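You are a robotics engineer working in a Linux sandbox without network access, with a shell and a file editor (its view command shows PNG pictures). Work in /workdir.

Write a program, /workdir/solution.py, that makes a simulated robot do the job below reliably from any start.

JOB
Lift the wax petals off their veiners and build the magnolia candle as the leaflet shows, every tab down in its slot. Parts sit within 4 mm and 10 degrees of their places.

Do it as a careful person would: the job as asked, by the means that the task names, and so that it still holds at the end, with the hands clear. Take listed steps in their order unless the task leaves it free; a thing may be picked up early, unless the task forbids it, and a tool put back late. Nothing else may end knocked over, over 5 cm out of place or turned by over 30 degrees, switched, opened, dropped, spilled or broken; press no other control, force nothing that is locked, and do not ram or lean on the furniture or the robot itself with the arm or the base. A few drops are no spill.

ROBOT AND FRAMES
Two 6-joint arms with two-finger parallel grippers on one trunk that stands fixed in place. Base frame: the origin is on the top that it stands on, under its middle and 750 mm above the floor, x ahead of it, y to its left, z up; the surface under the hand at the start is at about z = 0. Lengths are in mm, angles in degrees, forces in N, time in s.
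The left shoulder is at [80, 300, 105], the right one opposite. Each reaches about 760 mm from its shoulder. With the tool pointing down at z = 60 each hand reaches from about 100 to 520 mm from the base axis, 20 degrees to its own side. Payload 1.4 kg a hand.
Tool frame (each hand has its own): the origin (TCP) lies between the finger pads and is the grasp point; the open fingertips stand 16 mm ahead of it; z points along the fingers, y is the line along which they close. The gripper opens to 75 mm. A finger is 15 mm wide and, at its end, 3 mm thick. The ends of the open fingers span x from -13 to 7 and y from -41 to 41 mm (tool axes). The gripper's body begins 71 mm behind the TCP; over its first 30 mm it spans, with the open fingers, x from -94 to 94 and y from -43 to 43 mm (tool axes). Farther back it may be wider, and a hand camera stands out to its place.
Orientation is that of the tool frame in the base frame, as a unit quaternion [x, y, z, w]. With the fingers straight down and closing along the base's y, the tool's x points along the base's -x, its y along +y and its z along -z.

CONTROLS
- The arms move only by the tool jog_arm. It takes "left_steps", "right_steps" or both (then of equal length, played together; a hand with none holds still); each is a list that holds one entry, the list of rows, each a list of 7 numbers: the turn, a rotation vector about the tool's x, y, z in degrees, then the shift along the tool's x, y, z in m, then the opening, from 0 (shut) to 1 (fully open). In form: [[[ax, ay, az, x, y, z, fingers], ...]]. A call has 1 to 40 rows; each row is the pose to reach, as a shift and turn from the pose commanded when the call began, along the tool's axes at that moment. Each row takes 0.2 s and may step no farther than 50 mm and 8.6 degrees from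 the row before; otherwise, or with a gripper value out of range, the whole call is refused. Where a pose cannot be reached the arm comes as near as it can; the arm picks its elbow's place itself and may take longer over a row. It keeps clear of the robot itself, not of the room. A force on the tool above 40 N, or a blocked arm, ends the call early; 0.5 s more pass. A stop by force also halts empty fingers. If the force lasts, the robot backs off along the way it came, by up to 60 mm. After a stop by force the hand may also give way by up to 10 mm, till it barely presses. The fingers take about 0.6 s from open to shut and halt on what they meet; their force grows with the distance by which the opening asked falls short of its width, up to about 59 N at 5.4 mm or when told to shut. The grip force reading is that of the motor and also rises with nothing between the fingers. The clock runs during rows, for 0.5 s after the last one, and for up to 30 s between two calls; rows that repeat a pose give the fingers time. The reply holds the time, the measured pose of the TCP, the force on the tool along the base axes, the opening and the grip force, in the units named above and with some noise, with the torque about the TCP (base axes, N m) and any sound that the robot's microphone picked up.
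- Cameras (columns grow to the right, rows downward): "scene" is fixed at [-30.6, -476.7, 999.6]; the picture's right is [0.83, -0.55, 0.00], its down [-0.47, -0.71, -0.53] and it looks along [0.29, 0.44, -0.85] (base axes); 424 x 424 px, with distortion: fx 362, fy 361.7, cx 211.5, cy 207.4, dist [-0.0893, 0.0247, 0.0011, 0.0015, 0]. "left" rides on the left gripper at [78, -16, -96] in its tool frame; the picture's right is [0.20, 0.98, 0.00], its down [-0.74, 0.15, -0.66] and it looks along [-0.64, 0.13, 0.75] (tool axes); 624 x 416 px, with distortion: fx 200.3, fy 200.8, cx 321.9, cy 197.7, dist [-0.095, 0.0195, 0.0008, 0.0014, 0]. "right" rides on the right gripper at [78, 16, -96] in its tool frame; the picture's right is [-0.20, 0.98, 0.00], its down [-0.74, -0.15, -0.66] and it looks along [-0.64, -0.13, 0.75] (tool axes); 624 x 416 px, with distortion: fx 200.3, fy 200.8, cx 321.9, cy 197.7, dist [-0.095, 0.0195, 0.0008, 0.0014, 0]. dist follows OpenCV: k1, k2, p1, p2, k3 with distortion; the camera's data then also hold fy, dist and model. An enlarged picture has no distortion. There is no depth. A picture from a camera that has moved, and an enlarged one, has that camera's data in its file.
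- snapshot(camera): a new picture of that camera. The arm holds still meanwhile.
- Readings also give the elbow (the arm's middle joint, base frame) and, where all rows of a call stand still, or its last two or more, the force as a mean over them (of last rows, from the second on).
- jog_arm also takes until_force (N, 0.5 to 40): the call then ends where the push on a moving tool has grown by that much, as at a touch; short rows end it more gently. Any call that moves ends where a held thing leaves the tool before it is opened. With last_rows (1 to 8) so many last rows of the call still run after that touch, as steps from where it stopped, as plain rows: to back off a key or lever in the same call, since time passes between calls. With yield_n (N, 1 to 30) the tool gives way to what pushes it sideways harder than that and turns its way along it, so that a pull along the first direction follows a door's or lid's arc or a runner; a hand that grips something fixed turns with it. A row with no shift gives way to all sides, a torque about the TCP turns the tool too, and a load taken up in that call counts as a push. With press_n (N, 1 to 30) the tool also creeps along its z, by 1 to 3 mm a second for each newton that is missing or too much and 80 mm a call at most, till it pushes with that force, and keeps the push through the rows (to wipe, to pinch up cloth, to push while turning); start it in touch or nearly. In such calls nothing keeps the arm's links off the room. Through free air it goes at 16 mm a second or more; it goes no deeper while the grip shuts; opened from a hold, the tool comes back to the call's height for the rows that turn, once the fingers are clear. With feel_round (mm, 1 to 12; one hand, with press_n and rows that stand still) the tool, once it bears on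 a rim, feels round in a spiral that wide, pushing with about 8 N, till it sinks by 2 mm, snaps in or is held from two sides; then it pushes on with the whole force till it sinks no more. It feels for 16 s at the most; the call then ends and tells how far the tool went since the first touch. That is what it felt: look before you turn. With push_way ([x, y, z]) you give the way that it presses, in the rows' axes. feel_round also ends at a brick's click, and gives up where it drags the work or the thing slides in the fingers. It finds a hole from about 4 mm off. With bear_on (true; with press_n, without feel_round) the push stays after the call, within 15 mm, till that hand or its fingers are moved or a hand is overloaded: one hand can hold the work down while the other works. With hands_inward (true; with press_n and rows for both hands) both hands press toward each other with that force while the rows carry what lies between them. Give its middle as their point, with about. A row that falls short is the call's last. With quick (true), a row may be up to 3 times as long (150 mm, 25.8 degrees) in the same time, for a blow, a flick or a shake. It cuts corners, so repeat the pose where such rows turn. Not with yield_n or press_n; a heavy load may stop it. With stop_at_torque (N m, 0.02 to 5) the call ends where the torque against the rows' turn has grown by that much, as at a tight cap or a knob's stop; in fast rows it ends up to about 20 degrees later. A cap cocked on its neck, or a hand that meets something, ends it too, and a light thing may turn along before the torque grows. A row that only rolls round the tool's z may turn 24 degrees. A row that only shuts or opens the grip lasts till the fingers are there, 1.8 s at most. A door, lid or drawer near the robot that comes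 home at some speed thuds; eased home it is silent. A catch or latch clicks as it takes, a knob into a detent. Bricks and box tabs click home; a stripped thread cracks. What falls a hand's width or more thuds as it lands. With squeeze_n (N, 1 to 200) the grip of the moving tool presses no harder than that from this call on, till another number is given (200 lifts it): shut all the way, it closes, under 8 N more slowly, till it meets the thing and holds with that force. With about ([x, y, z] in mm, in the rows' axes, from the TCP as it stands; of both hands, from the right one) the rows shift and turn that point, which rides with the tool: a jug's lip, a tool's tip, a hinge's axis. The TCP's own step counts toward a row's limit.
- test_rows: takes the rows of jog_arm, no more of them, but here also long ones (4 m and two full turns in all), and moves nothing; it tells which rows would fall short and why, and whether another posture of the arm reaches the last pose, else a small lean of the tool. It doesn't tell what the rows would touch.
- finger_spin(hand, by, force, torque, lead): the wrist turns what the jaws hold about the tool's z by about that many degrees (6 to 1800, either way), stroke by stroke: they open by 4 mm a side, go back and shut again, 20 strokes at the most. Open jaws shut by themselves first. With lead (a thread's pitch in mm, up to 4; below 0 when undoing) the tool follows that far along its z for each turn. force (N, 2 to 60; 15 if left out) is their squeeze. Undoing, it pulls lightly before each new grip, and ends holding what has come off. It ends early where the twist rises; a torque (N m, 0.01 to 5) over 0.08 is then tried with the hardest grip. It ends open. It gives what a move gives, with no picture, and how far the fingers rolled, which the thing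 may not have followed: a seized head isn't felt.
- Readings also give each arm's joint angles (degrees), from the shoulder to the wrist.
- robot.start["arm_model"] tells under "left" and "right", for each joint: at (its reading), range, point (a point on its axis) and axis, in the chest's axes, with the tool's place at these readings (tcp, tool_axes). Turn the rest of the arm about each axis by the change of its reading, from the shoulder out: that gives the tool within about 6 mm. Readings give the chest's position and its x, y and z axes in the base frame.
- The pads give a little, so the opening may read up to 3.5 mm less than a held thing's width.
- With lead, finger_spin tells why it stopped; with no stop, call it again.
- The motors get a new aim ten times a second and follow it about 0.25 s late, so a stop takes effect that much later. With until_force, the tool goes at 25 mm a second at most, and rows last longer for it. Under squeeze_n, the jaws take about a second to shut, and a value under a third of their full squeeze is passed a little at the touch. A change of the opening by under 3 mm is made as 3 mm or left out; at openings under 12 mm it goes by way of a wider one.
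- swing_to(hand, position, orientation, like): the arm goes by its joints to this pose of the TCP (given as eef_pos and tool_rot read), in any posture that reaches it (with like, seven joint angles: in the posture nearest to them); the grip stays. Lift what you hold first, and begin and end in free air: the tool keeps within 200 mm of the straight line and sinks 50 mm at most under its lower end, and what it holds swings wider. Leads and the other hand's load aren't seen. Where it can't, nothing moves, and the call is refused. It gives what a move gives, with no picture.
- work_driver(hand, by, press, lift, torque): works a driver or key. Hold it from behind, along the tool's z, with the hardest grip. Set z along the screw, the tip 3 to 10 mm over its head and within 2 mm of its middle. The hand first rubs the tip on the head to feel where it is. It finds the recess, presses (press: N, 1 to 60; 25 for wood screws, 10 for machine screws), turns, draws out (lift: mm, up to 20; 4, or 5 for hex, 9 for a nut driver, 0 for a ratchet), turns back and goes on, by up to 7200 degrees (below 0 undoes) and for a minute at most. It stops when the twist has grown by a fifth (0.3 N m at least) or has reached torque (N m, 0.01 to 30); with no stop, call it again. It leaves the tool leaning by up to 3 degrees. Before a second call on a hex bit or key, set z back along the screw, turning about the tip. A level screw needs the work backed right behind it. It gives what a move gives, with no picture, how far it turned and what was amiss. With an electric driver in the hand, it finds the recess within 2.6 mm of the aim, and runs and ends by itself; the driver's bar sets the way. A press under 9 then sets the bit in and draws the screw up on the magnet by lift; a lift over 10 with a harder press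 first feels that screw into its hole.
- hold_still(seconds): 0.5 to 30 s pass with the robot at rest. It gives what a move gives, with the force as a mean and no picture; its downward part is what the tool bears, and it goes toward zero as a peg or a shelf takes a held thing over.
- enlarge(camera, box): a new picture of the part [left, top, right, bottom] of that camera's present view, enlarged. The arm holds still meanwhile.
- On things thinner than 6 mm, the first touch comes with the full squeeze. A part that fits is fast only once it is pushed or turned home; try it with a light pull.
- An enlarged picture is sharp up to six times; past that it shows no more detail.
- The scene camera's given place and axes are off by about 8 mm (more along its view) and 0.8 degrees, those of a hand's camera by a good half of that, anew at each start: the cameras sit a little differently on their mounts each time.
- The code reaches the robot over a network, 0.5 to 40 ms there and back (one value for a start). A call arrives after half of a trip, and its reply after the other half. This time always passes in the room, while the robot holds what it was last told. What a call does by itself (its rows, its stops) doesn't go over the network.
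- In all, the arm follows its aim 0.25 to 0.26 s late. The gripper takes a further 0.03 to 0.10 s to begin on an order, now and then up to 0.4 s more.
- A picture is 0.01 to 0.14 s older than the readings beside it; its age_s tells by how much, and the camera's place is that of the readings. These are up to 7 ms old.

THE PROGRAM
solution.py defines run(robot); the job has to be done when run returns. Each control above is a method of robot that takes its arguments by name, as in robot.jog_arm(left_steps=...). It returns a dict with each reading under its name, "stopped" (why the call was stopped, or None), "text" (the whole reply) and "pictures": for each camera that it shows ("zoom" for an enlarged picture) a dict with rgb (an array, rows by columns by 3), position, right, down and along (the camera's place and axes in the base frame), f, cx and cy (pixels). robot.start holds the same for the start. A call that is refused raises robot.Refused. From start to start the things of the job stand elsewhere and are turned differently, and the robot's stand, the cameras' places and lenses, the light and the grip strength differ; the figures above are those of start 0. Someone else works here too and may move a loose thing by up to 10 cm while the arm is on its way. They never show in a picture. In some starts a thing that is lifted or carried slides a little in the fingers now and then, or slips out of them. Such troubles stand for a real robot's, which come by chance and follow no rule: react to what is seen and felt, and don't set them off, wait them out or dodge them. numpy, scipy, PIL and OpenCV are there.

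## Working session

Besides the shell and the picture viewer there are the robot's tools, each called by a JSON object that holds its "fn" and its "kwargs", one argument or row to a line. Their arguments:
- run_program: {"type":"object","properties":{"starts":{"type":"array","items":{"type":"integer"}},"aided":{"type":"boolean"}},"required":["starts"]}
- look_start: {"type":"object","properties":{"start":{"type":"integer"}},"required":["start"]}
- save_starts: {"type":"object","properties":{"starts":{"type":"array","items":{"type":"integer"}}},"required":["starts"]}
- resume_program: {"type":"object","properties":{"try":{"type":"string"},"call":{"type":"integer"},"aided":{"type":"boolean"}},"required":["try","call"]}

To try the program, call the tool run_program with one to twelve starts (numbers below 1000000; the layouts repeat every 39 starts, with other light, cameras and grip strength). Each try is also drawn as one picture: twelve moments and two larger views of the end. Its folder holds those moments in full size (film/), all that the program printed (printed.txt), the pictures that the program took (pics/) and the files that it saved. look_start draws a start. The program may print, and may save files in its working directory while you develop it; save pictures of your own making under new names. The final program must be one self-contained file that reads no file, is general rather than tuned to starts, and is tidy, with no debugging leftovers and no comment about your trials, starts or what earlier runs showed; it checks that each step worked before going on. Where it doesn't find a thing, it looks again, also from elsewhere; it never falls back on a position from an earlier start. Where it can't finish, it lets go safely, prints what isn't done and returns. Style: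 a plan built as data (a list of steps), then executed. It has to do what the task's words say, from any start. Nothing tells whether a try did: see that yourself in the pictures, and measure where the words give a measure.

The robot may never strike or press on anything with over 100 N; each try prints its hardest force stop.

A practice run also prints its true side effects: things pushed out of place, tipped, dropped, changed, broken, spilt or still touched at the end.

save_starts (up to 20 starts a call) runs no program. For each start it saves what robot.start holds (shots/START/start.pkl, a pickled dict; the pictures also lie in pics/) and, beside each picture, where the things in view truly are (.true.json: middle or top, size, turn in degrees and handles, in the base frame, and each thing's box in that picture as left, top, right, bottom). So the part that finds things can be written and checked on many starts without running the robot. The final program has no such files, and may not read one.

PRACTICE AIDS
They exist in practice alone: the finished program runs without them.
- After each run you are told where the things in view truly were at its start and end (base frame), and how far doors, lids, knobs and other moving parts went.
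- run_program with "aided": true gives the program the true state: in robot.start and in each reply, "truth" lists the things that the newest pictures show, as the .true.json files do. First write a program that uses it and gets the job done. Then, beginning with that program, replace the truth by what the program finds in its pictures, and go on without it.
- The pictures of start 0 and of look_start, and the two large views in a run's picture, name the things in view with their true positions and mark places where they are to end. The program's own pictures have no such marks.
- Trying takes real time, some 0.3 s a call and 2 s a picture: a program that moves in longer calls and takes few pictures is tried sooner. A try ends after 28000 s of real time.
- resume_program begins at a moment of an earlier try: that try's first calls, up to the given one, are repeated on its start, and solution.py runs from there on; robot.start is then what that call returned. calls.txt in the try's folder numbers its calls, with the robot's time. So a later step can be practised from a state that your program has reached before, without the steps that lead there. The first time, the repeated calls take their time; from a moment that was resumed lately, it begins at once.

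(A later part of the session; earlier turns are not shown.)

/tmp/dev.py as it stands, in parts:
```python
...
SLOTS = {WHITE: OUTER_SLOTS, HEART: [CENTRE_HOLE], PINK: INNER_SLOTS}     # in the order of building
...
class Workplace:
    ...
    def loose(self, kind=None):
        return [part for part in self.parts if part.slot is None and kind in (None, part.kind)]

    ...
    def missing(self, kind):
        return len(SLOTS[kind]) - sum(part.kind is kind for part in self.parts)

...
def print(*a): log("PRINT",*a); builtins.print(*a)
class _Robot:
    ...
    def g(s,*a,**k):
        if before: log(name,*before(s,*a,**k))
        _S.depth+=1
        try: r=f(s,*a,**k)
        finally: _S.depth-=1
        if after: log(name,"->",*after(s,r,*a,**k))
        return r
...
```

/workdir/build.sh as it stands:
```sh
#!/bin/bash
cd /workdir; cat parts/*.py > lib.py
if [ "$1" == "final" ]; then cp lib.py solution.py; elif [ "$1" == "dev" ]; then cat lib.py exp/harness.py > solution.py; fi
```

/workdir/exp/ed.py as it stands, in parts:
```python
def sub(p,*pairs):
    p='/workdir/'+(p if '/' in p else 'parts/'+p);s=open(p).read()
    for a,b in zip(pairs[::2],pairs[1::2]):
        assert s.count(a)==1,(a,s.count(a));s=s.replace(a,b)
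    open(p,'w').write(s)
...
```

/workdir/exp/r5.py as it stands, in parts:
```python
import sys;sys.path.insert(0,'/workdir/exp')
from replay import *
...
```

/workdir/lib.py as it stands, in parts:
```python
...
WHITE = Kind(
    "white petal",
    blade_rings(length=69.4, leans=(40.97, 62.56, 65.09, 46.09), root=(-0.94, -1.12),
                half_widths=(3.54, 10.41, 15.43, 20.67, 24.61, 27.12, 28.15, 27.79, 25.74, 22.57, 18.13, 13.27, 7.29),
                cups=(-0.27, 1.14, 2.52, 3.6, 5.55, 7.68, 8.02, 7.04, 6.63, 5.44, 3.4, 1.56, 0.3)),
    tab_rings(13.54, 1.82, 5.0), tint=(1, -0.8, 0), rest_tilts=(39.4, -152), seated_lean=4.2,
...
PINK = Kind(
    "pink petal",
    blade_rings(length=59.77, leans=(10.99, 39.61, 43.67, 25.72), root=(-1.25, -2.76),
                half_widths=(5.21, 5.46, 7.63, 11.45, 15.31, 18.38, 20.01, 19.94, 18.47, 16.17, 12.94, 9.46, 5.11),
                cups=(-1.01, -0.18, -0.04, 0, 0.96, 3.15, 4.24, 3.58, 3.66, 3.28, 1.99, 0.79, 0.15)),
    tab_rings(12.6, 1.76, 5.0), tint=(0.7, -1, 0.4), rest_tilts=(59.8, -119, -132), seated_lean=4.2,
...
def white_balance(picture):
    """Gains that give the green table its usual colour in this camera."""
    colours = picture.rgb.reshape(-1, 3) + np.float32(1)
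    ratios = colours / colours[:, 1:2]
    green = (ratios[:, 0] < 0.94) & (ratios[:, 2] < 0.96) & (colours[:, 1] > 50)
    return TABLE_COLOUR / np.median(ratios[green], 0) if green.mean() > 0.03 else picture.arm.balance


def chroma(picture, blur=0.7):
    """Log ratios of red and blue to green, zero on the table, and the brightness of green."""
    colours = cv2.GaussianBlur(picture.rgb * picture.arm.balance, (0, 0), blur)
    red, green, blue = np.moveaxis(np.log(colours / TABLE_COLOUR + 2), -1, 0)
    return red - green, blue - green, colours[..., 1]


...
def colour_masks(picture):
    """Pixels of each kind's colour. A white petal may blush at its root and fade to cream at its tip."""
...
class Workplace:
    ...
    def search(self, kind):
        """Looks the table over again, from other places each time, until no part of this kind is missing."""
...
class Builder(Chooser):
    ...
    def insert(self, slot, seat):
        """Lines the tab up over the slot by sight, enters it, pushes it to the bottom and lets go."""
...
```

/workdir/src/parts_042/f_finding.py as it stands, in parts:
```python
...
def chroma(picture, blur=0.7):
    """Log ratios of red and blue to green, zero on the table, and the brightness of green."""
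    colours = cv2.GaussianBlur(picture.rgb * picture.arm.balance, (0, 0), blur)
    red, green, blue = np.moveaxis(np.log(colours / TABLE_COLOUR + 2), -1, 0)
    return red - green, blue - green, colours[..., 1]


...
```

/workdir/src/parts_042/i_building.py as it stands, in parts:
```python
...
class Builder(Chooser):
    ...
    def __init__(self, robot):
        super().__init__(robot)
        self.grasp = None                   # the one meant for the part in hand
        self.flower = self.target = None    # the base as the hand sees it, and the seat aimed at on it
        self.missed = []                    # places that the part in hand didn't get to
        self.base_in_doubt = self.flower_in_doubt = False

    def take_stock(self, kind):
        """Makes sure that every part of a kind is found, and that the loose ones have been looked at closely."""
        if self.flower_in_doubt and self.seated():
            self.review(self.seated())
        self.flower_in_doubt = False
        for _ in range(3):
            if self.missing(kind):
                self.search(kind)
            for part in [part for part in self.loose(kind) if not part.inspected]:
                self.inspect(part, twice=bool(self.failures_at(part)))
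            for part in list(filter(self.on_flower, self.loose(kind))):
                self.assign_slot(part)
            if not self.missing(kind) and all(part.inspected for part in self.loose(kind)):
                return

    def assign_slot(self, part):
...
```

View /workdir/v/s.png

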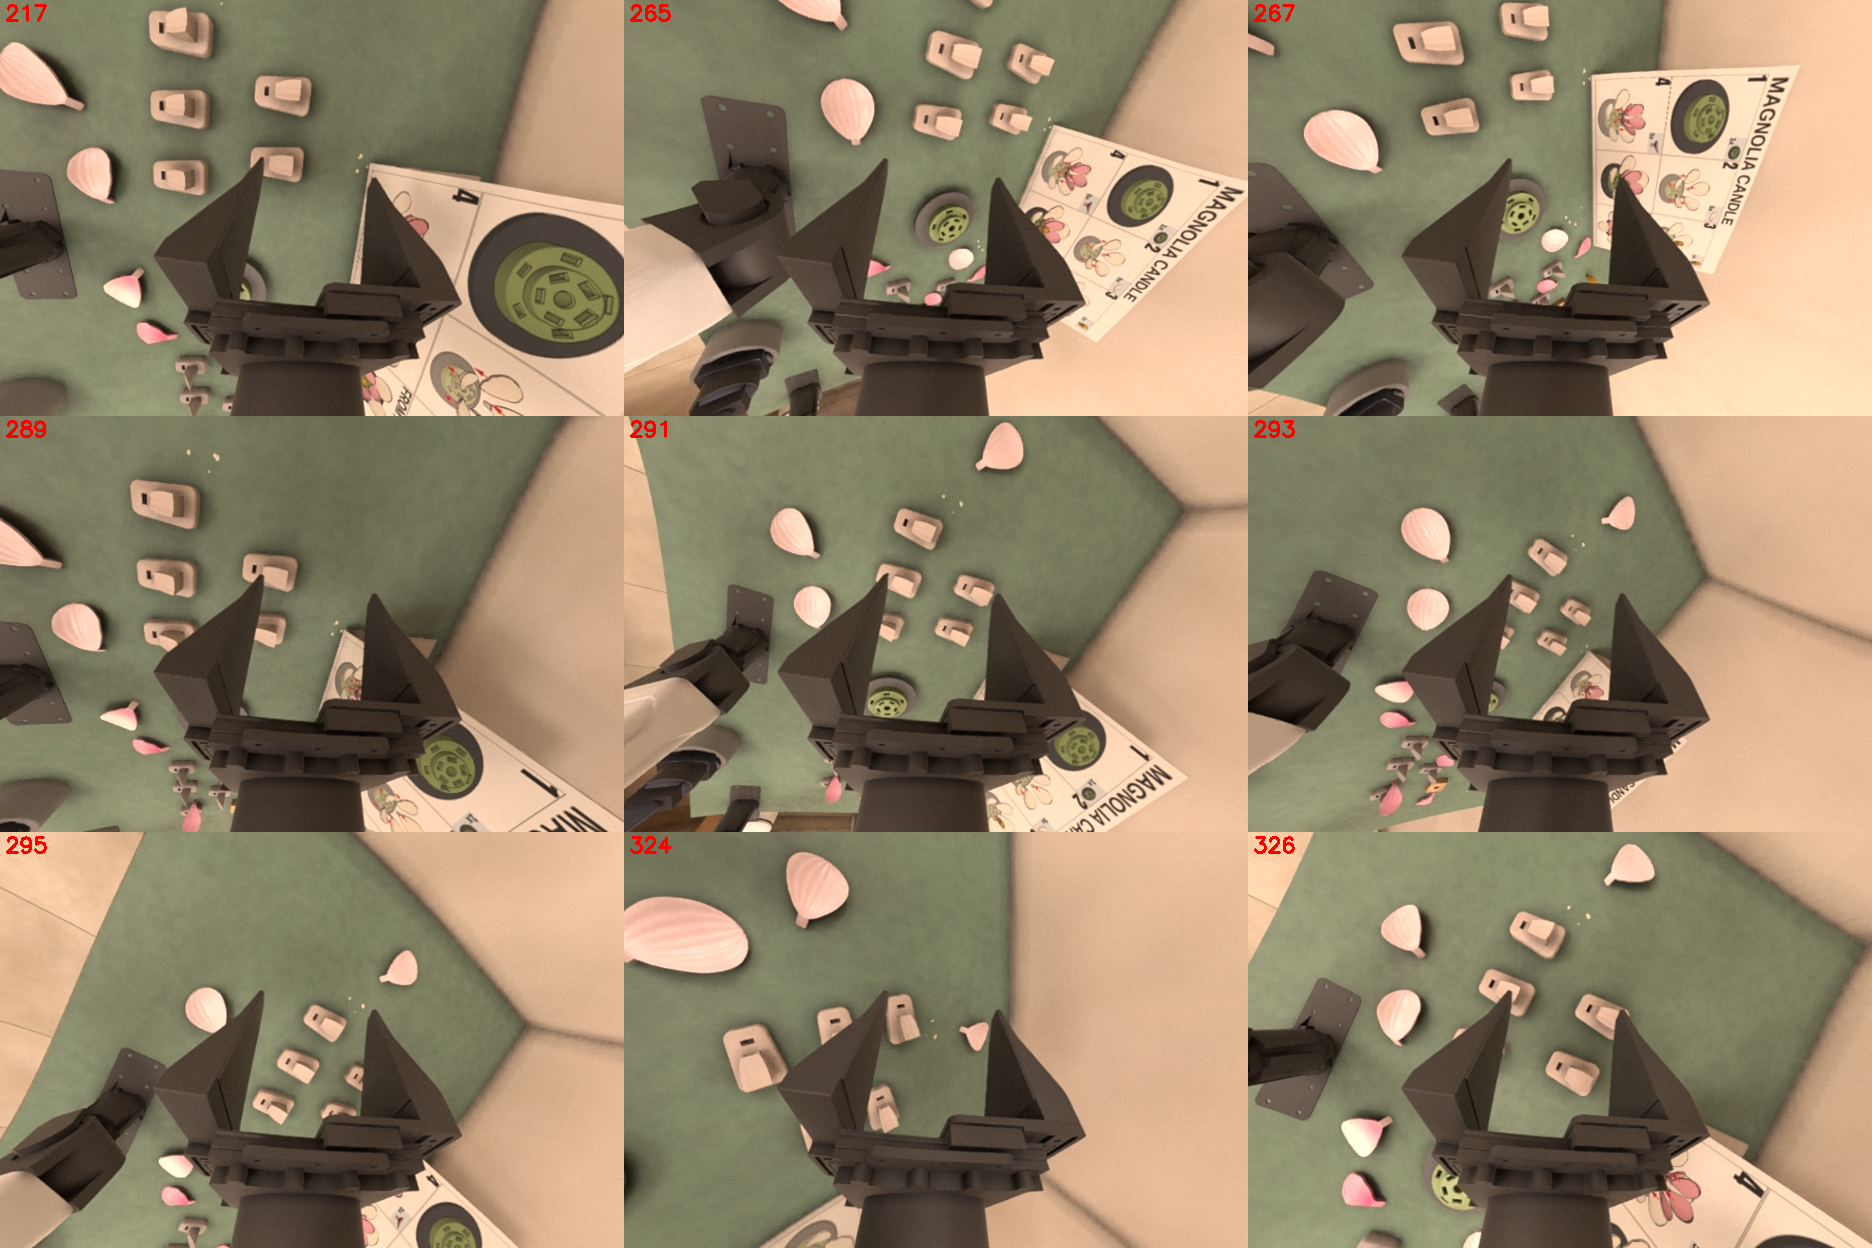

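```bash
cd /workdir; ./build.sh; cat > exp/c1.py <<'E'
import sys; sys.path.insert(0,'/workdir')
from lib import *
import builtins,types
for n,pts in ((291,[(168,115),(188,190),(378,30),(295,108),(560,200)]),(324,[(60,100),(192,50),(130,225)]),(326,[(155,95),(150,182),(385,32),(118,305),(290,100)])):
    rgb=cv2.imread(f'/workdir/runs/044_start26/pics/{n}_left.png')[:,:,::-1].copy()
    p=types.SimpleNamespace(rgb=rgb,arm=types.SimpleNamespace(balance=np.ones(3,np.float32)))
    p.arm.balance=white_balance(p); r,b,g=chroma(p); m=colour_masks(p)
    print(n,p.arm.balance,np.median(g))
    for u,v in pts: print('  ',(u,v),rgb[v,u],'red %.2f blue %.2f green %.0f'%(r[v,u],b[v,u],g[v,u]),m[WHITE][v,u],m[PINK][v,u])
E
python3 exp/c1.py
```

```text
291 [1. 1. 1.] 131.54706
   (168, 115) [255 216 192] red 0.33 blue 0.04 green 216 False False
   (188, 190) [255 229 203] red 0.27 blue 0.04 green 229 False False
   (378, 30) [251 190 167] red 0.44 blue 0.03 green 189 False False
   (295, 108) [239 190 158] red 0.39 blue -0.02 green 191 False False
   (560, 200) [214 175 143] red 0.36 blue -0.04 green 175 False False
324 [1. 1. 1.] 130.15262
   (60, 100) [255 196 172] red 0.42 blue 0.03 green 197 False False
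   (192, 50) [251 191 168] red 0.43 blue 0.03 green 191 False False
   (130, 225) [236 190 158] red 0.38 blue -0.02 green 190 False False
326 [1. 1. 1.] 132.28232
   (155, 95) [255 222 196] red 0.30 blue 0.04 green 222 False False
   (150, 182) [255 227 202] red 0.28 blue 0.04 green 226 False False
   (385, 32) [255 211 184] red 0.35 blue 0.03 green 210 False False
   (118, 305) [255 242 218] red 0.21 blue 0.06 green 242 False False
   (290, 100) [248 197 162] red 0.39 blue -0.03 green 199 False False
```

```bash
cd /workdir; python3 - <<'E'
import sys; sys.path.insert(0,'/workdir')
from lib import *
for n in ('000','291','324','326'):
    rgb=cv2.imread(f'/workdir/runs/044_start26/pics/{n}_left.png')[:,:,::-1].copy()
    colours = rgb.reshape(-1, 3) + np.float32(1)
    ratios = colours / colours[:, 1:2]
    green = (ratios[:, 0] < 0.94) & (ratios[:, 2] < 0.96) & (colours[:, 1] > 50)
    print(n,green.mean(),np.median(ratios[green],0),rgb[40,300],rgb[30,200])
rgb=cv2.imread(f'/workdir/runs/044_start26/pics/242_right.png')[:,:,::-1].copy()
print(rgb[40,300],rgb[30,200])
E
```

```text
000 3.852317554240631e-06 [0.9398496 1.        0.7518797] [172 164 103] [121 122  96]
291 0.0 [nan nan nan] [121 122  93] [133 135 105]
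324 7.704635108481263e-06 [0.9393904  1.         0.74616885] [127 130 100] [235 180 156]
326 0.0 [nan nan nan] [140 143 109] [145 149 114]
[83 98 82] [103 124 106]
numpy/_core/fromnumeric.py:3860: RuntimeWarning: Mean of empty slice.
  return _methods._mean(a, axis=axis, dtype=dtype,
numpy/_core/_methods.py:136: RuntimeWarning: invalid value encountered in divide
  ret = um.true_divide(
```

```bash
cd /workdir; cat > exp/c2.py <<'E'
import sys; sys.path.insert(0,'/workdir')
from lib import *
import glob,re
seen={}
for f in sorted(glob.glob('/workdir/runs/*/pics/000_left.png')+glob.glob('/workdir/shots/*/pics/000_left.png')+glob.glob('/workdir/shots/*/pics/*left.png')):
    m=re.search(r'start(\d+)|shots/(\d+)',f); s=int(m.group(1) or m.group(2))
    seen.setdefault(s,f)
rows=[]
for s,f in sorted(seen.items()):
    out=[]
    for side in ('left','right'):
        rgb=cv2.imread(f.replace('left',side))[:,:,::-1].astype(np.float32)+1
        c=rgb[:150].reshape(-1,3); r=c/c[:,1:2]; p=r[:,0]*r[:,2]
        k=p<np.percentile(p,25)+0.04
        hand=rgb[370:410,270:350].reshape(-1,3).mean(0)
        t=np.median(r[k],0); rows.append([s,t[0],t[2],t[0]*t[2],np.median(c[k][:,1]),hand[0]/hand[1],hand[2]/hand[1]])
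rows=np.array(rows); print(len(rows)); np.set_printoptions(precision=2,suppress=True)
print(rows.min(0),rows.max(0),rows.mean(0),rows.std(0),sep='\n')
print(rows[np.argsort(-rows[:,1])[:8]]); print(rows[np.argsort(-rows[:,2])[:8]])
E
python3 exp/c2.py
```

```text
60
[  0.     0.79   0.77   0.66 100.     0.96   0.82]
[ 39.     0.98   0.9    0.76 138.     1.23   0.99]
[ 14.83   0.85   0.84   0.72 116.42   1.05   0.92]
[9.37 0.03 0.02 0.01 9.49 0.04 0.03]
[[ 26.     0.98   0.77   0.76 122.     1.23   0.82]
 [ 28.     0.91   0.82   0.74 123.     1.12   0.89]
 [  5.     0.9    0.8    0.72 131.     1.11   0.87]
 [  1.     0.89   0.82   0.73 126.     1.1    0.9 ]
 [ 17.     0.89   0.81   0.72 114.     1.11   0.87]
 [ 21.     0.89   0.81   0.72 125.     1.09   0.89]
 [ 20.     0.88   0.82   0.73 115.     1.09   0.89]
 [  6.     0.88   0.82   0.72 109.     1.09   0.9 ]]
[[ 20.     0.81   0.9    0.73 130.     1.     0.97]
 [ 10.     0.81   0.89   0.72 100.     1.     0.99]
 [  4.     0.8    0.88   0.71 101.     0.98   0.97]
 [  0.     0.8    0.88   0.71 108.     0.98   0.97]
 [ 12.     0.81   0.87   0.71 126.     1.     0.94]
 [ 12.     0.81   0.87   0.7  115.     0.98   0.94]
 [  3.     0.85   0.87   0.74 119.     1.05   0.94]
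 [ 39.     0.84   0.86   0.72 119.     1.04   0.94]]
```

```bash
cd /workdir; ls runs/044_start26/pics | grep -c true; ls runs/044_start26/pics | grep true | head -3; cat runs/044_start26/pics/291_left.json | head -c 900; ls exp | tr '\n' ' '; cat parts/e_vision.py
```

```text
0
{"position": [270.8, 584.4, 324.0], "right": [0.9143, 0.3949, 0.0894], "down": [0.3277, -0.8515, 0.4095], "along": [0.2377, -0.3452, -0.908], "f": 200.3, "cx": 321.9, "cy": 197.7, "fy": 200.8, "dist": [-0.095, 0.0195, 0.0008, 0.0014, 0], "model": "radial", "age_s": 0.03}armerr.py armfit.py base0.py basefit.py body2.pkl c1.py c2.py cal.pkl clear.py cover.py data.py e1.py e2.py e3.py e4.py e5.py e6.py ed.py fing.py fing2.py fits_h.pkl fits_ph.pkl fits_w.pkl g1.py g2.py g3.py g4.py guard.npz guard_x.npy harness.py hook_base.py lag.pkl mock.py mont.py p1.py petal0.py petalfit.py pink.npy pink2.npy q1.py q10.py q11.py q12.py q13.py q14.py q15.py q16.py q17.py q2.py q3.py q4.py q5.py q6.py q7.py q8.py q9.py r1.py r2.py r3.py r4.py r5.py replay.py shapefit.py shapefit2.py small.py st.py stats.py t1.py t2.py t3.py t4.py t5.py t6.py t7.py vis.py white.npy white2.npy 

# ---------------------------------------------------------------- vision

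@dataclass
class Estimate:
    """A pose, the covariance of a twist in its own frame, and the share of its outline that was found."""
    pose: np.ndarray
    cov: np.ndarray
    score: float = 0.0

    def loosened(self, degrees, mm, about=(0, 0, 0)):
        """The same, less sure by turns and shifts along the base axes about a point of the body."""
        carry = adjoint(pose(self.pose[:3, :3].T, about))
        return Estimate(self.pose, self.cov + carry @ spread(degrees, mm) @ carry.T, self.score)


def guess(T, degrees, mm, about=(0, 0, 0)):
    return Estimate(T, np.zeros((6, 6))).loosened(degrees, mm, about)


def sample(image, uv, interpolation=cv2.INTER_LINEAR):
    flat = uv.reshape(-1, 2).astype(np.float32)
    padded = np.resize(flat, (len(flat) // 1000 + 1, 1000, 2))
    values = cv2.remap(image, padded, None, interpolation)
    return values.reshape((-1,) + image.shape[2:])[:len(flat)].reshape(uv.shape[:-1] + image.shape[2:])


class Picture:
    """A picture from a hand's camera; it is placed by that arm's present calibration."""

    def __init__(self, arm, data):
        self.arm, self.q, self.width, self.rgb = arm, arm.q, arm.width, data.get("rgb")
        self.focal = np.array([data["f"], data.get("fy", data["f"])])
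        self.centre = np.array([data["cx"], data["cy"]])
        self.distortion = np.array(data.get("dist", np.zeros(5)), float)
        self.size = np.array(self.rgb.shape[1::-1])

    @property
    def camera(self):
        return self.arm.tool(self.q) @ self.arm.mount

    def pixels(self, local):
        """Where points in the camera's frame show in the picture."""
        flat = local[..., :2] / np.maximum(local[..., 2:], 1.0)
        if self.distortion.any():
            r2 = np.minimum((flat ** 2).sum(-1, keepdims=True), 6)
            flat = flat * (1 + self.distortion[0] * r2 + self.distortion[1] * r2 ** 2)
        return flat * self.focal + self.centre

    def project(self, points):
        return self.pixels(apply(inv(self.camera), points))

    def inside(self, uv, border=0):
        return ((uv >= border) & (uv <= self.size - 1 - border)).all(-1)

    def lookup(self, image, points):
        return sample(image, self.project(points), cv2.INTER_NEAREST)

    def at_height(self, uv, height):
        """The points at a given height that show at these pixels."""
        flat = ((np.reshape(uv, (-1, 1, 2)) - self.centre) / self.focal)
        flat = cv2.undistortPoints(flat, np.eye(3), self.distortion)[:, 0]
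        camera = self.camera
        rays = np.c_[flat, np.ones(len(flat))] @ camera[:3, :3].T
        return camera[:3, 3] + rays * (height - camera[2, 3]) / np.minimum(rays[:, 2:], -1e-3)

    def hand(self):
        return finger_mesh(self.width), self.arm.tool(self.q)

    def depths(self, bodies, behind=None):
        """Distance to the nearest of the (mesh, pose) pairs at each pixel."""
        image, corners, view = np.full(self.size[::-1], 1e4, np.float32), [np.zeros((0, 3, 3))], inv(self.camera)
        for mesh, T in bodies:
            corners.append(apply(view @ T, mesh.vertices)[mesh.faces[mesh.facing(inv(view @ T)[:3, 3])]])
        corners = np.concatenate(corners)
        uv = self.pixels(corners)
        shown = (corners[..., 2].min(1) > 10) & (uv.max(1) > 0).all(1) & (uv.min(1) < self.size).all(1)
        depth, uv = corners[shown, :, 2].mean(1), np.round(uv[shown] * 16).astype(np.int32)
        for k in np.argsort(-depth):
            cv2.fillConvexPoly(image, uv[k], float(depth[k]), cv2.LINE_8, 4)
        return image if behind is None else np.minimum(image, behind)


def find_edges(picture, uv, normals, tints, reach):
    """Offset in pixels along each normal to the best edge within reach, and that edge's contrast."""
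    step = max(0.5, reach / 14)
    offsets = step * np.arange(-int(reach / step) - 4, int(reach / step) + 5)
    line = uv[:, None] + offsets[:, None] * normals[:, None]
    aside = (normals[:, None, ::-1] * [1, -1]) * max(1.0, step)
    colours = sum(sample(picture.rgb, line + k * aside) * picture.arm.balance for k in (-1, 0, 1)) / 3
    light = colours.mean(2)
    profile = (colours * tints[:, None]).sum(2) / (0.6 * light + 0.4 * light.mean(1, keepdims=True) + 20)
    fall = -gaussian_filter1d(profile, max(0.8 / step, 0.8), axis=1, order=1) * max(2 / step, 2)
    k = (fall * np.exp(-0.35 * (offsets / reach) ** 2))[:, 3:-3].argmax(1) + 3
    before, peak, after = (fall[np.arange(len(k)), k + i] for i in (-1, 0, 1))
    between = np.clip(0.5 * (before - after) / np.minimum(before - 2 * peak + after, -1e-9), -1, 1)
    return offsets[k] + step * between, peak * (peak >= np.maximum(before, after))


def visible_outline(picture, body, T, cover):
    """The outline of a body (meshes with poses) at pose T, without what it hides itself or cover hides."""
    view = inv(picture.camera) @ T
    parts = []
    for mesh, P in body:
        points, ways, tints = mesh.outline(inv(view @ P)[:3, 3])
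        parts.append((apply(P, points), ways @ P[:3, :3].T, tints, np.full(len(points), mesh is BASE)))
    points, ways, tints, engraved = map(np.concatenate, zip(*parts))
    uv, normals, depth = outline_in_picture(picture, view, points, ways)
    own = picture.depths([(mesh, T @ P) for mesh, P in body if mesh is not BASE])
    beyond = sample(own, uv + 2.5 * normals, cv2.INTER_NEAREST)
    outer = np.where(engraved, beyond > depth, beyond > depth + (15 if len(body) > 1 else 100))
    seen = picture.inside(uv, 4) & (sample(cover, uv, cv2.INTER_NEAREST) > depth - 2)
    return points[outer & seen], ways[outer & seen], tints[outer & seen], outer.sum()


def outline_in_picture(picture, view, points, ways):
    local = apply(view, points)
    uv = picture.pixels(local)
    way = unit(picture.pixels(local + 0.1 * ways @ view[:3, :3].T) - uv)
    return uv, way[:, ::-1] * [-1, 1], local[:, 2]


def cover_of(picture, others=()):
    """Depths of the fingers and of other bodies, a little widened."""
    return cv2.erode(picture.depths([picture.hand(), *others]), np.ones((11, 11), np.uint8))


def cover_for(kind, picture, others):
    """The same, taking in parts of its own kind behind a part, against which its outline doesn't show."""
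    alike = picture.depths([(mesh, T) for mesh, T in others if mesh in (kind.mesh, kind.crown)])
    return np.where(alike < 1000, 0, cover_of(picture, others))


def track(picture, body, prior, cover, reaches=(4, 2.5, 1.5, 0.8, 0.6)):
    """Fits a body's outline to the edges in an enlarged picture, searching within each reach (mm) in turn."""
    T, prior_weight = prior.pose, np.linalg.inv(prior.cov)
    for turn, reach in enumerate(reaches):
        if turn % 2 == 0:
            points, ways, tints, whole = visible_outline(picture, body, T, cover)
            if len(points) < 12:
                return Estimate(prior.pose, prior.cov)
        view = inv(picture.camera) @ T
        uv, normals, depth = outline_in_picture(picture, view, points, ways)
        scale = picture.focal[0] / depth
        offsets, contrast = find_edges(picture, uv, normals, tints, max(reach * np.median(scale), 2))
        gradient = np.c_[normals, -(normals * (uv - picture.centre)).sum(1) / picture.focal[0]] @ view[:3, :3]
        J, gaps, step = np.c_[np.cross(points, gradient), gradient], offsets / scale, np.zeros(6)
        trust, noise = np.clip(contrast / 0.04 - 0.5, 0, 1), max(reach / 4, body[0][0].roughness, 0.4 / np.median(scale))
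        for _ in range(5):
            agreement = trust / (1 + ((gaps - J @ step) / noise) ** 2)
            weighted = J.T * agreement / (3 * noise) ** 2
            information = weighted @ J + prior_weight
            step = np.linalg.solve(information, weighted @ gaps + prior_weight @ to_twist(inv(T) @ prior.pose))
        T = T @ from_twist(step)
    found = trust * np.exp(-0.5 * ((gaps - J @ step) / (2 * noise)) ** 2)
    return Estimate(T, np.linalg.inv(information), found.sum() / max(len(points), 0.4 * whole))
```

```bash
cd /workdir; python3 - <<'E'
import sys; sys.path.insert(0,'/workdir/exp')
from ed import *
sub('f_finding.py','''    green = (ratios[:, 0] < 0.94) & (ratios[:, 2] < 0.96) & (colours[:, 1] > 50)
''','''    green = (abs(ratios[:, 0] * ratios[:, 2] - 0.7) < 0.15) & (colours[:, 1] > 50)      # in warm light as in cold
''','''    return red - green, blue - green, colours[..., 1]
''','''    least_red = np.where(picture.rgb[..., 0] > 250, np.float32(0.25), -9)       # red saturates first, on white wax
    return np.maximum(red - green, least_red), blue - green, colours[..., 1]
''')
sub('i_building.py','''        self.base_in_doubt = self.flower_in_doubt = False
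''','''        self.base_in_doubt = self.flower_in_doubt = False
        self.unfound = dict.fromkeys(SLOTS, 0)      # parts whose search can wait until the others are seated
''','''        for _ in range(3):
            if self.missing(kind):
                self.search(kind)
''','''        wanted = lambda: self.missing(kind) > (self.unfound[kind] if self.loose(kind) else 0)
        for _ in range(3):
            if wanted():
                self.search(kind)
''','''            if not self.missing(kind) and all(part.inspected for part in self.loose(kind)):
                return
''','''            if not wanted() and all(part.inspected for part in self.loose(kind)):
                break
        self.unfound[kind] = self.missing(kind)
''')
E
./build.sh; python3 exp/c1.py; grep -n "def _load" -A22 exp/harness.py | tail -14; W=150 ./ev.sh 044_start25 | grep -n "pink" | head -30
```

```text
291 [0.8569106 1.        1.1005263] 131.54706
   (168, 115) [255 216 192] red 0.25 blue 0.14 green 216 True False
   (188, 190) [255 229 203] red 0.25 blue 0.14 green 229 True False
   (378, 30) [251 190 167] red 0.28 blue 0.12 green 189 True False
   (295, 108) [239 190 158] red 0.23 blue 0.08 green 191 False False
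   (560, 200) [214 175 143] red 0.21 blue 0.05 green 175 False False
324 [0.8631783 1.        1.1041237] 130.15262
   (60, 100) [255 196 172] red 0.27 blue 0.13 green 197 True False
   (192, 50) [251 191 168] red 0.29 blue 0.13 green 191 True False
   (130, 225) [236 190 158] red 0.23 blue 0.08 green 190 False False
326 [0.8569106 1.        1.1      ] 132.28232
   (155, 95) [255 222 196] red 0.25 blue 0.13 green 222 True False
   (150, 182) [255 227 202] red 0.25 blue 0.14 green 226 True False
   (385, 32) [255 211 184] red 0.25 blue 0.12 green 210 True False
   (118, 305) [255 242 218] red 0.25 blue 0.15 green 242 True False
   (290, 100) [248 197 162] red 0.23 blue 0.07 green 199 False False
120-        return x[1]
121-    ini=Arm.__init__;arms=b.arms;Arm.__init__=lambda s,*a:None;Builder.__init__(b,robot);Arm.__init__=ini;b.arms=arms
122-    vars(b).update({k:real(v) for k,v in st["rest"].items()});b.failures=[f for f in b.failures if not isinstance(f[2],Grasp)];b.room.seen=st["seen"];b.parking=dict(zip(b.arms,st["parking"]));_S.calls=st["call"]
123-    return b,st["step"]
124-_co=carry_out
125-def carry_out(b,step):
126-    _S.step=step.name;return _co(b,step)
127-def _resumed(robot):
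128-    global Builder,LIMIT
129-    def off(e):
130-        b=_load(robot,e[0])[0];q=[a.q for a in b.arms]
131-        for a in b.arms: a.read(robot.start)
132-        return sum(abs(a.q-p).sum() for a,p in zip(b.arms,q))
133-    blob,LIMIT=min(RESUME,key=off)
1:[128] C pink None [ 287 -127 9] right A phi 58 side 0 cost 7 left 6.3
3:[144] C pink None [405 -74 7] right A phi 88 side 0 TAB cost 9 left 6.3
4:[147] PRINT move any pink out of the flower's way: the pink isn't where it was
5:[155] C pink None [363 10 11] right B phi -167 side 0 TAB cost 10 left 6.3
43:[537] C pink None [ 216 -135 9] right A phi 28 side 0 cost 6 left 6.3
44:[550] insert 0 pink right A phi 28 side -0
45:[570] C pink None [ 373 -472 9] right B phi 40 side 0 cost 6 left 5.1
47:[594] C pink None [144 109 16] right B phi 28 side 0 cost 5 left 5.1
48:[607] insert 2 pink right B phi 29 side 0
49:[626] C pink None [ 300 -186 7] right A phi 64 side 0 cost 5 left 3.8
51:[644] C pink None [ 216 -132 7] right A phi 28 side 0 cost 3 left 3.8
52:[658] insert 1 pink right A phi 28 side -0
53:[676] C pink None [ 418 -223 7] right A phi 88 side 0 TAB cost 5 left 2.6
55:[700] C pink None [145 60 16] left B phi 28 side 0 cost 3 left 2.6
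56:[717] insert 3 pink left B phi 28 side 1
64:[758] PRINT seat pink 5 of 5: no pink can be taken
72:[770] PRINT seat pink 5 of 5: no pink can be taken
80:[782] PRINT seat pink 5 of 5: no pink can be taken
89:[795] PRINT seat pink 5 of 5: no pink can be taken
98:[808] PRINT seat pink 5 of 5: no pink can be taken
107:[821] PRINT seat pink 5 of 5: no pink can be taken
115:[834] PRINT seat pink 5 of 5: no pink can be taken
124:[847] PRINT seat pink 5 of 5: no pink can be taken
132:[859] PRINT seat pink 5 of 5: no pink can be taken
141:[872] PRINT seat pink 5 of 5: no pink can be taken
149:[884] PRINT seat pink 5 of 5: no pink can be taken
158:[897] PRINT seat pink 5 of 5: no pink can be taken
167:[910] PRINT seat pink 5 of 5: no pink can be taken
176:[923] PRINT seat pink 5 of 5: no pink can be taken
185:[936] PRINT seat pink 5 of 5: no pink can be taken
```

View /workdir/runs/044_start25/film.png

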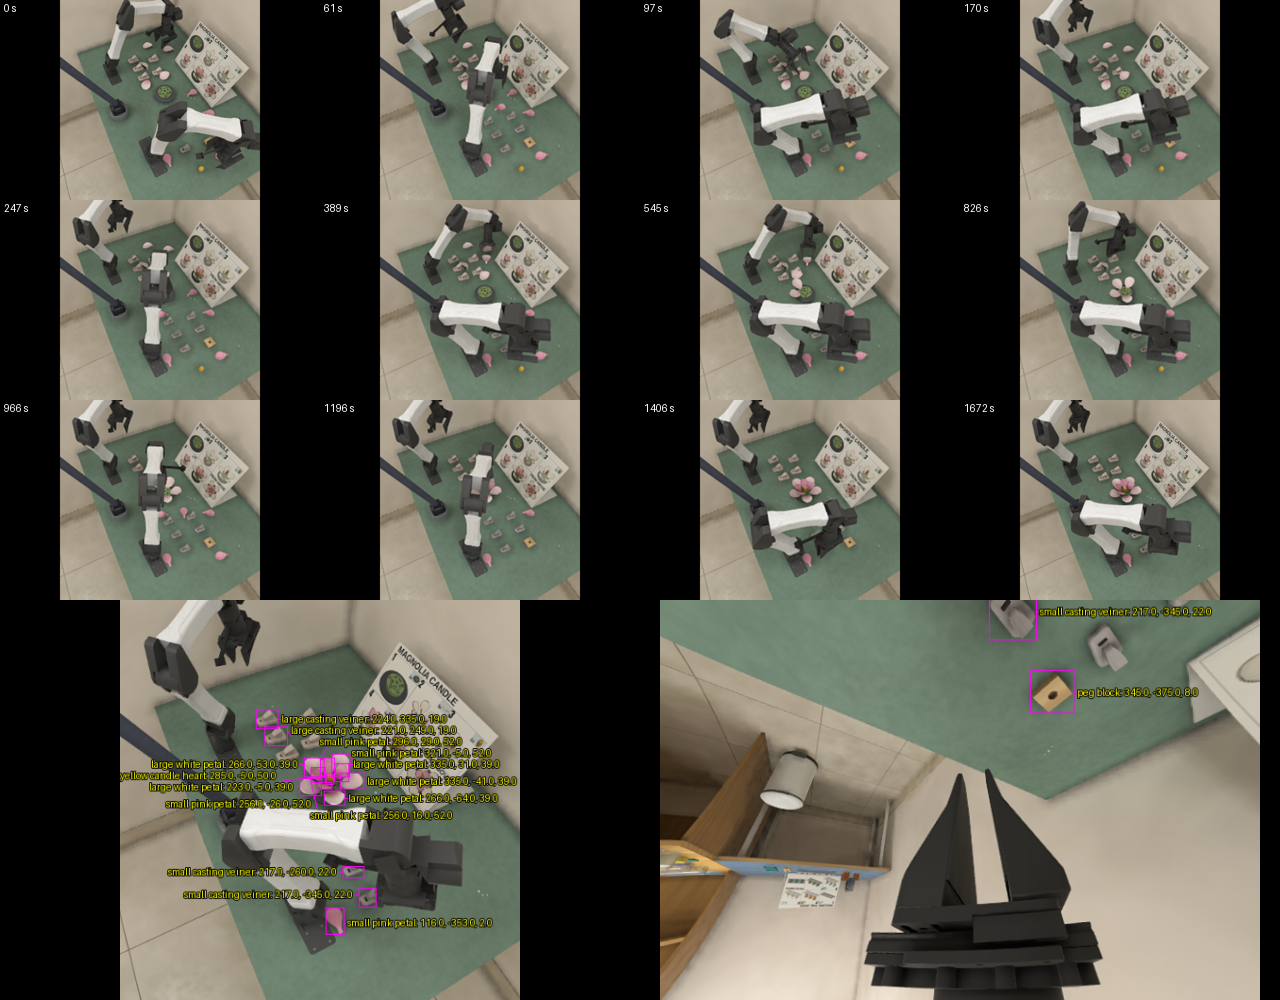

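```bash
cd /workdir; cat parts/d_shapes.py; cat exp/st.py; cat exp/q16.py; cat resume.sh
```

```text
# ---------------------------------------------------------------- shapes

class Mesh:
    """Closed tubes, each given as a stack of rings. Its tint is the colour mix in which it stands out."""

    def __init__(self, tubes, tint=(0, 0, 0), roughness=0.12):
        self.tint, self.roughness, faces, first = np.array(tint, float), roughness, [], 0
        self.vertices = np.concatenate([rings.reshape(-1, 3) for rings in tubes])
        for rings in tubes:
            index = first + np.arange(rings[..., 0].size).reshape(rings.shape[:2])
            turned, j = np.roll(index, -1, 1), np.arange(rings.shape[1] // 2 - 1)
            walls = np.stack([index[:-1], turned[:-1], turned[1:], index[1:]], -1).reshape(-1, 4)
            cap = np.c_[j, j + 1, -2 - j, -1 - j]
            quads = np.r_[walls, index[0][cap][:, ::-1], index[-1][cap]]
            triangles = np.r_[quads[:, :3], quads[:, [0, 2, 3]]]
            outward = np.linalg.det(self.vertices[triangles]).sum() > 0
            faces.append(triangles if outward else triangles[:, ::-1])
            first += index.size
        self.faces = np.concatenate(faces)
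        a, b, c = self.vertices[self.faces.T]
        self.normals = np.cross(b - a, c - a)
        self.levels = (self.normals * a).sum(1)
        self.edges = np.stack([self.faces, np.roll(self.faces, -1, 1)], -1).reshape(-1, 2)
        pairs = np.lexsort(np.sort(self.edges, 1).T).reshape(-1, 2)
        self.neighbours = np.zeros(len(self.edges), int)
        self.neighbours[pairs] = pairs[:, ::-1] // 3

    def facing(self, eye):
        return self.normals @ eye > self.levels

    def outline(self, eye):
        """Points of the outline seen from eye, its directions there, and the tint of each."""
        front = self.facing(eye)
        start, end = self.vertices[self.edges[np.repeat(front, 3) & ~front[self.neighbours]].T]
        seen_length = np.cumsum(norm(np.cross(end - start, unit(start - eye))))
        share = np.interp(np.arange(0.7, seen_length[-1], OUTLINE_STEP), np.r_[0, seen_length],
                          np.arange(len(start) + 1))
        k = share.astype(int)
        way = (end - start)[k]
        return start[k] + (share - k)[:, None] * way, unit(way), np.tile(self.tint, (len(k), 1))


def round_rings(profile, sides=24):
    circle = rot("z", np.arange(sides) * 360 / sides)[:, :, 0]
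    return np.array([radius * circle + height * UP for radius, height in profile])


def box_rings(sections):
    """Rings from sections given as x from, x to, y from, y to, z."""
    return np.array([[[a, c, z], [b, c, z], [b, d, z], [a, d, z]] for a, b, c, d, z in sections], float)


OUTLINE_STEP = 1.5
BLADE_KNOTS = np.array([0, .07, .15, .25, .35, .45, .55, .65, .75, .83, .9, .95, .985, 1])
BLADE_RINGS = np.r_[0, .035, .07, .11, np.arange(.15, .86, .05), .88, .91, .935, .955, .972, .985, .995]


def blade_rings(length, leans, root, half_widths, cups, across=9):
    """A blade that rises from its root along z and leans toward x, its rims cupped inward."""
    along = np.linspace(0, 1, 201)
    lean = np.radians(CubicSpline(np.linspace(0, 1, len(leans)), leans)(along))
    heading = np.c_[np.sin(lean), 0 * lean, np.cos(lean)]
    spine = [root[0], 0, root[1]] + (np.cumsum(heading, 0) - (heading + heading[0]) / 2) * length / 200
    pick = np.round(BLADE_RINGS * 200).astype(int)
    inward = np.cross(heading[pick], [0, 1, 0])[:, None]
    width, cup = (CubicSpline(-np.sqrt(1 - BLADE_KNOTS), np.r_[values, 0])(-np.sqrt(1 - BLADE_RINGS))[:, None, None]
                  for values in (half_widths, cups))
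    v = np.linspace(-1, 1, across)[:, None]
    middle = spine[pick, None] + inward * cup * v ** 2 + width * v * [0, 1, 0]
    return np.concatenate([middle + 1.45 * inward, (middle - 1.45 * inward)[:, ::-1]], 1)


def tab_rings(length, half_thickness, half_width):
    x, y = half_thickness, half_width
    return box_rings([(-x, x, 1 - y, y - 1, -length), (-x, x, -y, y, 2 - length),
                      (-x, x, -y, y, -length / 2), (-x, x, -y, y, 0)])


@dataclass(eq=False, repr=False)
class Kind:
    """A sort of part. Its origin is at the top of its tab, and z points up when it is seated."""
    name: str
    body: np.ndarray
    tab: np.ndarray
    tint: tuple
    rest_tilts: tuple           # how it tilts about y on the table: as a rule, then when it is overturned
    other_attitudes: list       # (tilt, roll) in which it may be found where something props it
    seated_lean: float          # how far it leans outward in its slot
    roughness: float = 0.12     # how far its real outline strays from this model

    def __post_init__(self):
        self.mesh = Mesh([self.body, self.tab], self.tint, self.roughness)
        self.crown = Mesh([self.body], self.tint, self.roughness)
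        self.whole = [(self.mesh, np.eye(4))]
        self.middle = (self.body.max((0, 1)) + self.body.min((0, 1))) / 2
        self.inner = (self.body[:, ::3] + self.body.mean(1, keepdims=True)).reshape(-1, 3) / 2
        self.foot = self.tab[0].mean(0)
        rings = np.concatenate([np.linspace(a, b, int(norm(b - a).max() / 4) + 1, endpoint=False)
                                for a, b in zip(self.body, self.body[1:])] + [self.body[-1:]])
        self.skin = np.r_[rings, (rings + np.roll(rings, 1, 1)) / 2].reshape(-1, 3)
        R = rot("y", self.rest_tilts[0])
        self.usual_height = R[2] @ self.middle - (self.mesh.vertices @ R[2]).min()


WHITE = Kind(
    "white petal",
    blade_rings(length=69.4, leans=(40.97, 62.56, 65.09, 46.09), root=(-0.94, -1.12),
                half_widths=(3.54, 10.41, 15.43, 20.67, 24.61, 27.12, 28.15, 27.79, 25.74, 22.57, 18.13, 13.27, 7.29),
                cups=(-0.27, 1.14, 2.52, 3.6, 5.55, 7.68, 8.02, 7.04, 6.63, 5.44, 3.4, 1.56, 0.3)),
    tab_rings(13.54, 1.82, 5.0), tint=(1, -0.8, 0), rest_tilts=(39.4, -152), seated_lean=4.2,
    other_attitudes=[(2, 0), (20, 0), (55, 0), (30, -30), (30, 30), (15, -50), (15, 50),
                     (-130, 0), (-170, 0), (-150, -30), (-150, 30)])
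PINK = Kind(
    "pink petal",
    blade_rings(length=59.77, leans=(10.99, 39.61, 43.67, 25.72), root=(-1.25, -2.76),
                half_widths=(5.21, 5.46, 7.63, 11.45, 15.31, 18.38, 20.01, 19.94, 18.47, 16.17, 12.94, 9.46, 5.11),
                cups=(-1.01, -0.18, -0.04, 0, 0.96, 3.15, 4.24, 3.58, 3.66, 3.28, 1.99, 0.79, 0.15)),
    tab_rings(12.6, 1.76, 5.0), tint=(0.7, -1, 0.4), rest_tilts=(59.8, -119, -132), seated_lean=4.2,
    other_attitudes=[(2, 0), (40, 0), (75, 0), (50, -30), (50, 30), (-110, 0), (-150, 0), (-130, -30), (-130, 30)])
HEART = Kind(
    "heart", round_rings([(9.47, 0), (10.94, 5.87), (10.94, 25.05), (6.47, 31.1)]),
    round_rings([(4.9, -12.9), (5.9, -11.9), (5.9, 0)]), tint=(0.8, 0, -0.8), rest_tilts=(0, 90), seated_lean=0,
    other_attitudes=[(30, 0), (60, 0), (115, 0)], roughness=0.3)

OUTER_SLOTS = [pose(rot("z", a), rot("z", a) @ [32, 0, 28]) for a in range(36, 360, 72)]
INNER_SLOTS = [pose(rot("z", a), rot("z", a) @ [18, 0, 36]) for a in range(0, 360, 72)]
FIFTHS = pose(rot("z", np.arange(0, 360, 72)))
CENTRE_HOLE = pose(at=(0, 0, 36))
SLOT_HALF_SIZE, CHAMFER = np.array([2.22, 5.32, 0]), 1.22


class FlowerBase(Mesh):
    """The base, known by the mouths of its slots and the rims of its lower tier and its dish."""

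    def __init__(self):
        super().__init__([round_rings([(62, 0), (62, 12), (40, 13), (39, 27), (24, 27), (23, 35)])])
        mouth = [(n, u) for n in ([1, 0, 0], [-1, 0, 0]) for u in (-.7, -.35, 0, .35, .7)]
        mouth += [(n, u) for n in ([0, 1, 0], [0, -1, 0]) for u in (-.4, .4)]
        normals = np.array([n for n, _ in mouth], float)
        points = SLOT_HALF_SIZE * (normals + np.cross(UP, normals) * [[u] for _, u in mouth]) - CHAMFER * UP
        slots = np.array(OUTER_SLOTS + INNER_SLOTS)
        self.mouths = apply(slots, points).reshape(-1, 3)
        self.mouth_normals = (normals @ slots[:, :3, :3].transpose(0, 2, 1)).reshape(-1, 3)

    def outline(self, eye):
        sight, out = unit(eye - self.mouths), rot("z", np.arange(0, 360, 4))[:, :, 0]
        clear = ((UP - self.mouth_normals) * sight).sum(1) > 0.42
        edges = [(self.mouths, self.mouth_normals, clear, (0, -0.6, 0))]
        for radius, height, fillet, tint in ((40.12, 28, 1.3, (0, 1, -1)), (62, 14, 2.2, (-1, 1.5, -1))):
            centres = out * (radius - fillet) + (height - fillet) * UP
            sight = unit(eye - centres)
            lean = (sight * out).sum(1, keepdims=True)
            sign = 1 if radius < 50 else -1
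            edges.append((centres + fillet * unit(out * sight[:, 2:] - lean * UP), out, lean[:, 0] < -0.05,
                          sign * np.array(tint)))
        edges.append((out * 40.12 + 14 * UP, out, out @ eye - 40.12 > 0.1 * norm(eye), (0, 1, -1)))
        return (np.concatenate([points[seen] for points, _, seen, _ in edges]),
                np.concatenate([np.cross(UP, normals[seen]) for _, normals, seen, _ in edges]),
                np.concatenate([np.tile(tint, (seen.sum(), 1)) for _, _, seen, tint in edges]))


BASE = FlowerBase()


def finger_mesh(width, sections=FINGER):
    rings = np.array([[[a, c, z], [b - 0.7, c, z], [b, c + 0.7, z], [b, d - 0.7, z], [b - 0.7, d, z], [a, d, z]]
                      for z, a, b, c, d in sections]) + [0, width / 2, 0]
    return Mesh([rings, rings * [1, -1, 1]], (0, -1, 0))
import sys,pickle,base64,os;sys.path.insert(0,'/workdir')
os.system('cd /workdir; cat parts/*.py exp/harness.py > /tmp/dev.py');sys.path.insert(0,'/tmp')
import dev
from dev import *
dev.log=lambda *a:None
def state(run,call):
    f=open('/workdir/runs/%s/states.pkl'%run,'rb');S={}
    try:
        while 1: c,b=pickle.load(f);S[c]=b
    except EOFError: pass
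    c=max(k for k in S if k<=call)
    class R: start=None
    return dev._load(R,base64.b64encode(S[c]))[0]
def showmap(b,arm,centre,half=120,without=(),marks=()):
    h=b.obstacles(arm,without).heights;im=cv2.applyColorMap(np.uint8(np.clip(h*3,0,255)),cv2.COLORMAP_JET)
    im=cv2.resize(im,None,fx=12,fy=12,interpolation=cv2.INTER_NEAREST)
    for p in marks: cv2.circle(im,tuple(np.int32((p[:2]-CORNER)*3)[::-1].tolist()),2,(255,255,255),-1)
    i,j=np.int32((np.array(centre[:2])-CORNER)*3);return im[max(i-half*3,0):i+half*3,j-half*3:j+half*3][::-1,::-1]
g_=dev._g
from st import *
import time
P=builtins.print
run,call,kn=sys.argv[1],int(sys.argv[2]),sys.argv[3];near=np.array(list(map(float,sys.argv[4:6])))
b=state(run,call);K={'w':WHITE,'p':PINK,'h':HEART}[kn]
part=min(b.loose(K),key=lambda p:norm(p.estimate.pose[:2,3]-near));P(part.estimate.pose[:3,3].round(),dev._att(part.estimate.pose))
t=time.time();b.replan(K);P("replan %.1f"%(time.time()-t))
onward=b.planner.taking+np.minimum(b.planner.values(b.taken(K))[0],400)
R=[r for r in b.takings(part,onward)+b.pushings(part,onward) if r.cost<np.inf]
for r in sorted(R,key=lambda r:r.cost)[:int(os.environ.get('N',10))]:
    T=[grasping_pose(K,part.estimate.pose,r.grasp,h) for h in (HOVER,0)]
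    q=r.arm.solve(np.array(T));route=b.obstacles(r.arm).route(q[0],r.grasp.opening)
    P(r.arm.name,"%.1f"%r.cost,"w",r.grasp.width,g_(r.grasp.pose)[:20],r.stroke if r.stroke is None else r.stroke.round(),q[1].round(),"route",route is not None)
cv2.imwrite('/workdir/v/m.png',showmap(b,b.arms[0],part.middle,120,[part],surface(K,part.estimate.pose)[::3]))
#!/bin/bash
# resume.sh RUN:call[:calls to run] ... [hook.py]: dev build that goes on from the states saved at these calls
cd /workdir; ./build.sh dev
python3 - "$@" <<'P'
import sys,pickle,base64
R=[];hook=''
for a in sys.argv[1:]:
    if a.endswith('.py'): hook=open(a).read();continue
    run,call,*n=a.split(':');f=open('/workdir/runs/%s/states.pkl'%run,'rb');S={}
    try:
        while 1: c,b=pickle.load(f);S[c]=b
    except EOFError: pass
    c=max(k for k in S if k<=int(call));print(run,list(S),'resume at call',c);R.append((base64.b64encode(S[c]).decode(),c+int(n[0]) if n else 1200))
open('/workdir/solution.py','a').write('\nRESUME=%r\n'%R+hook)
P
```

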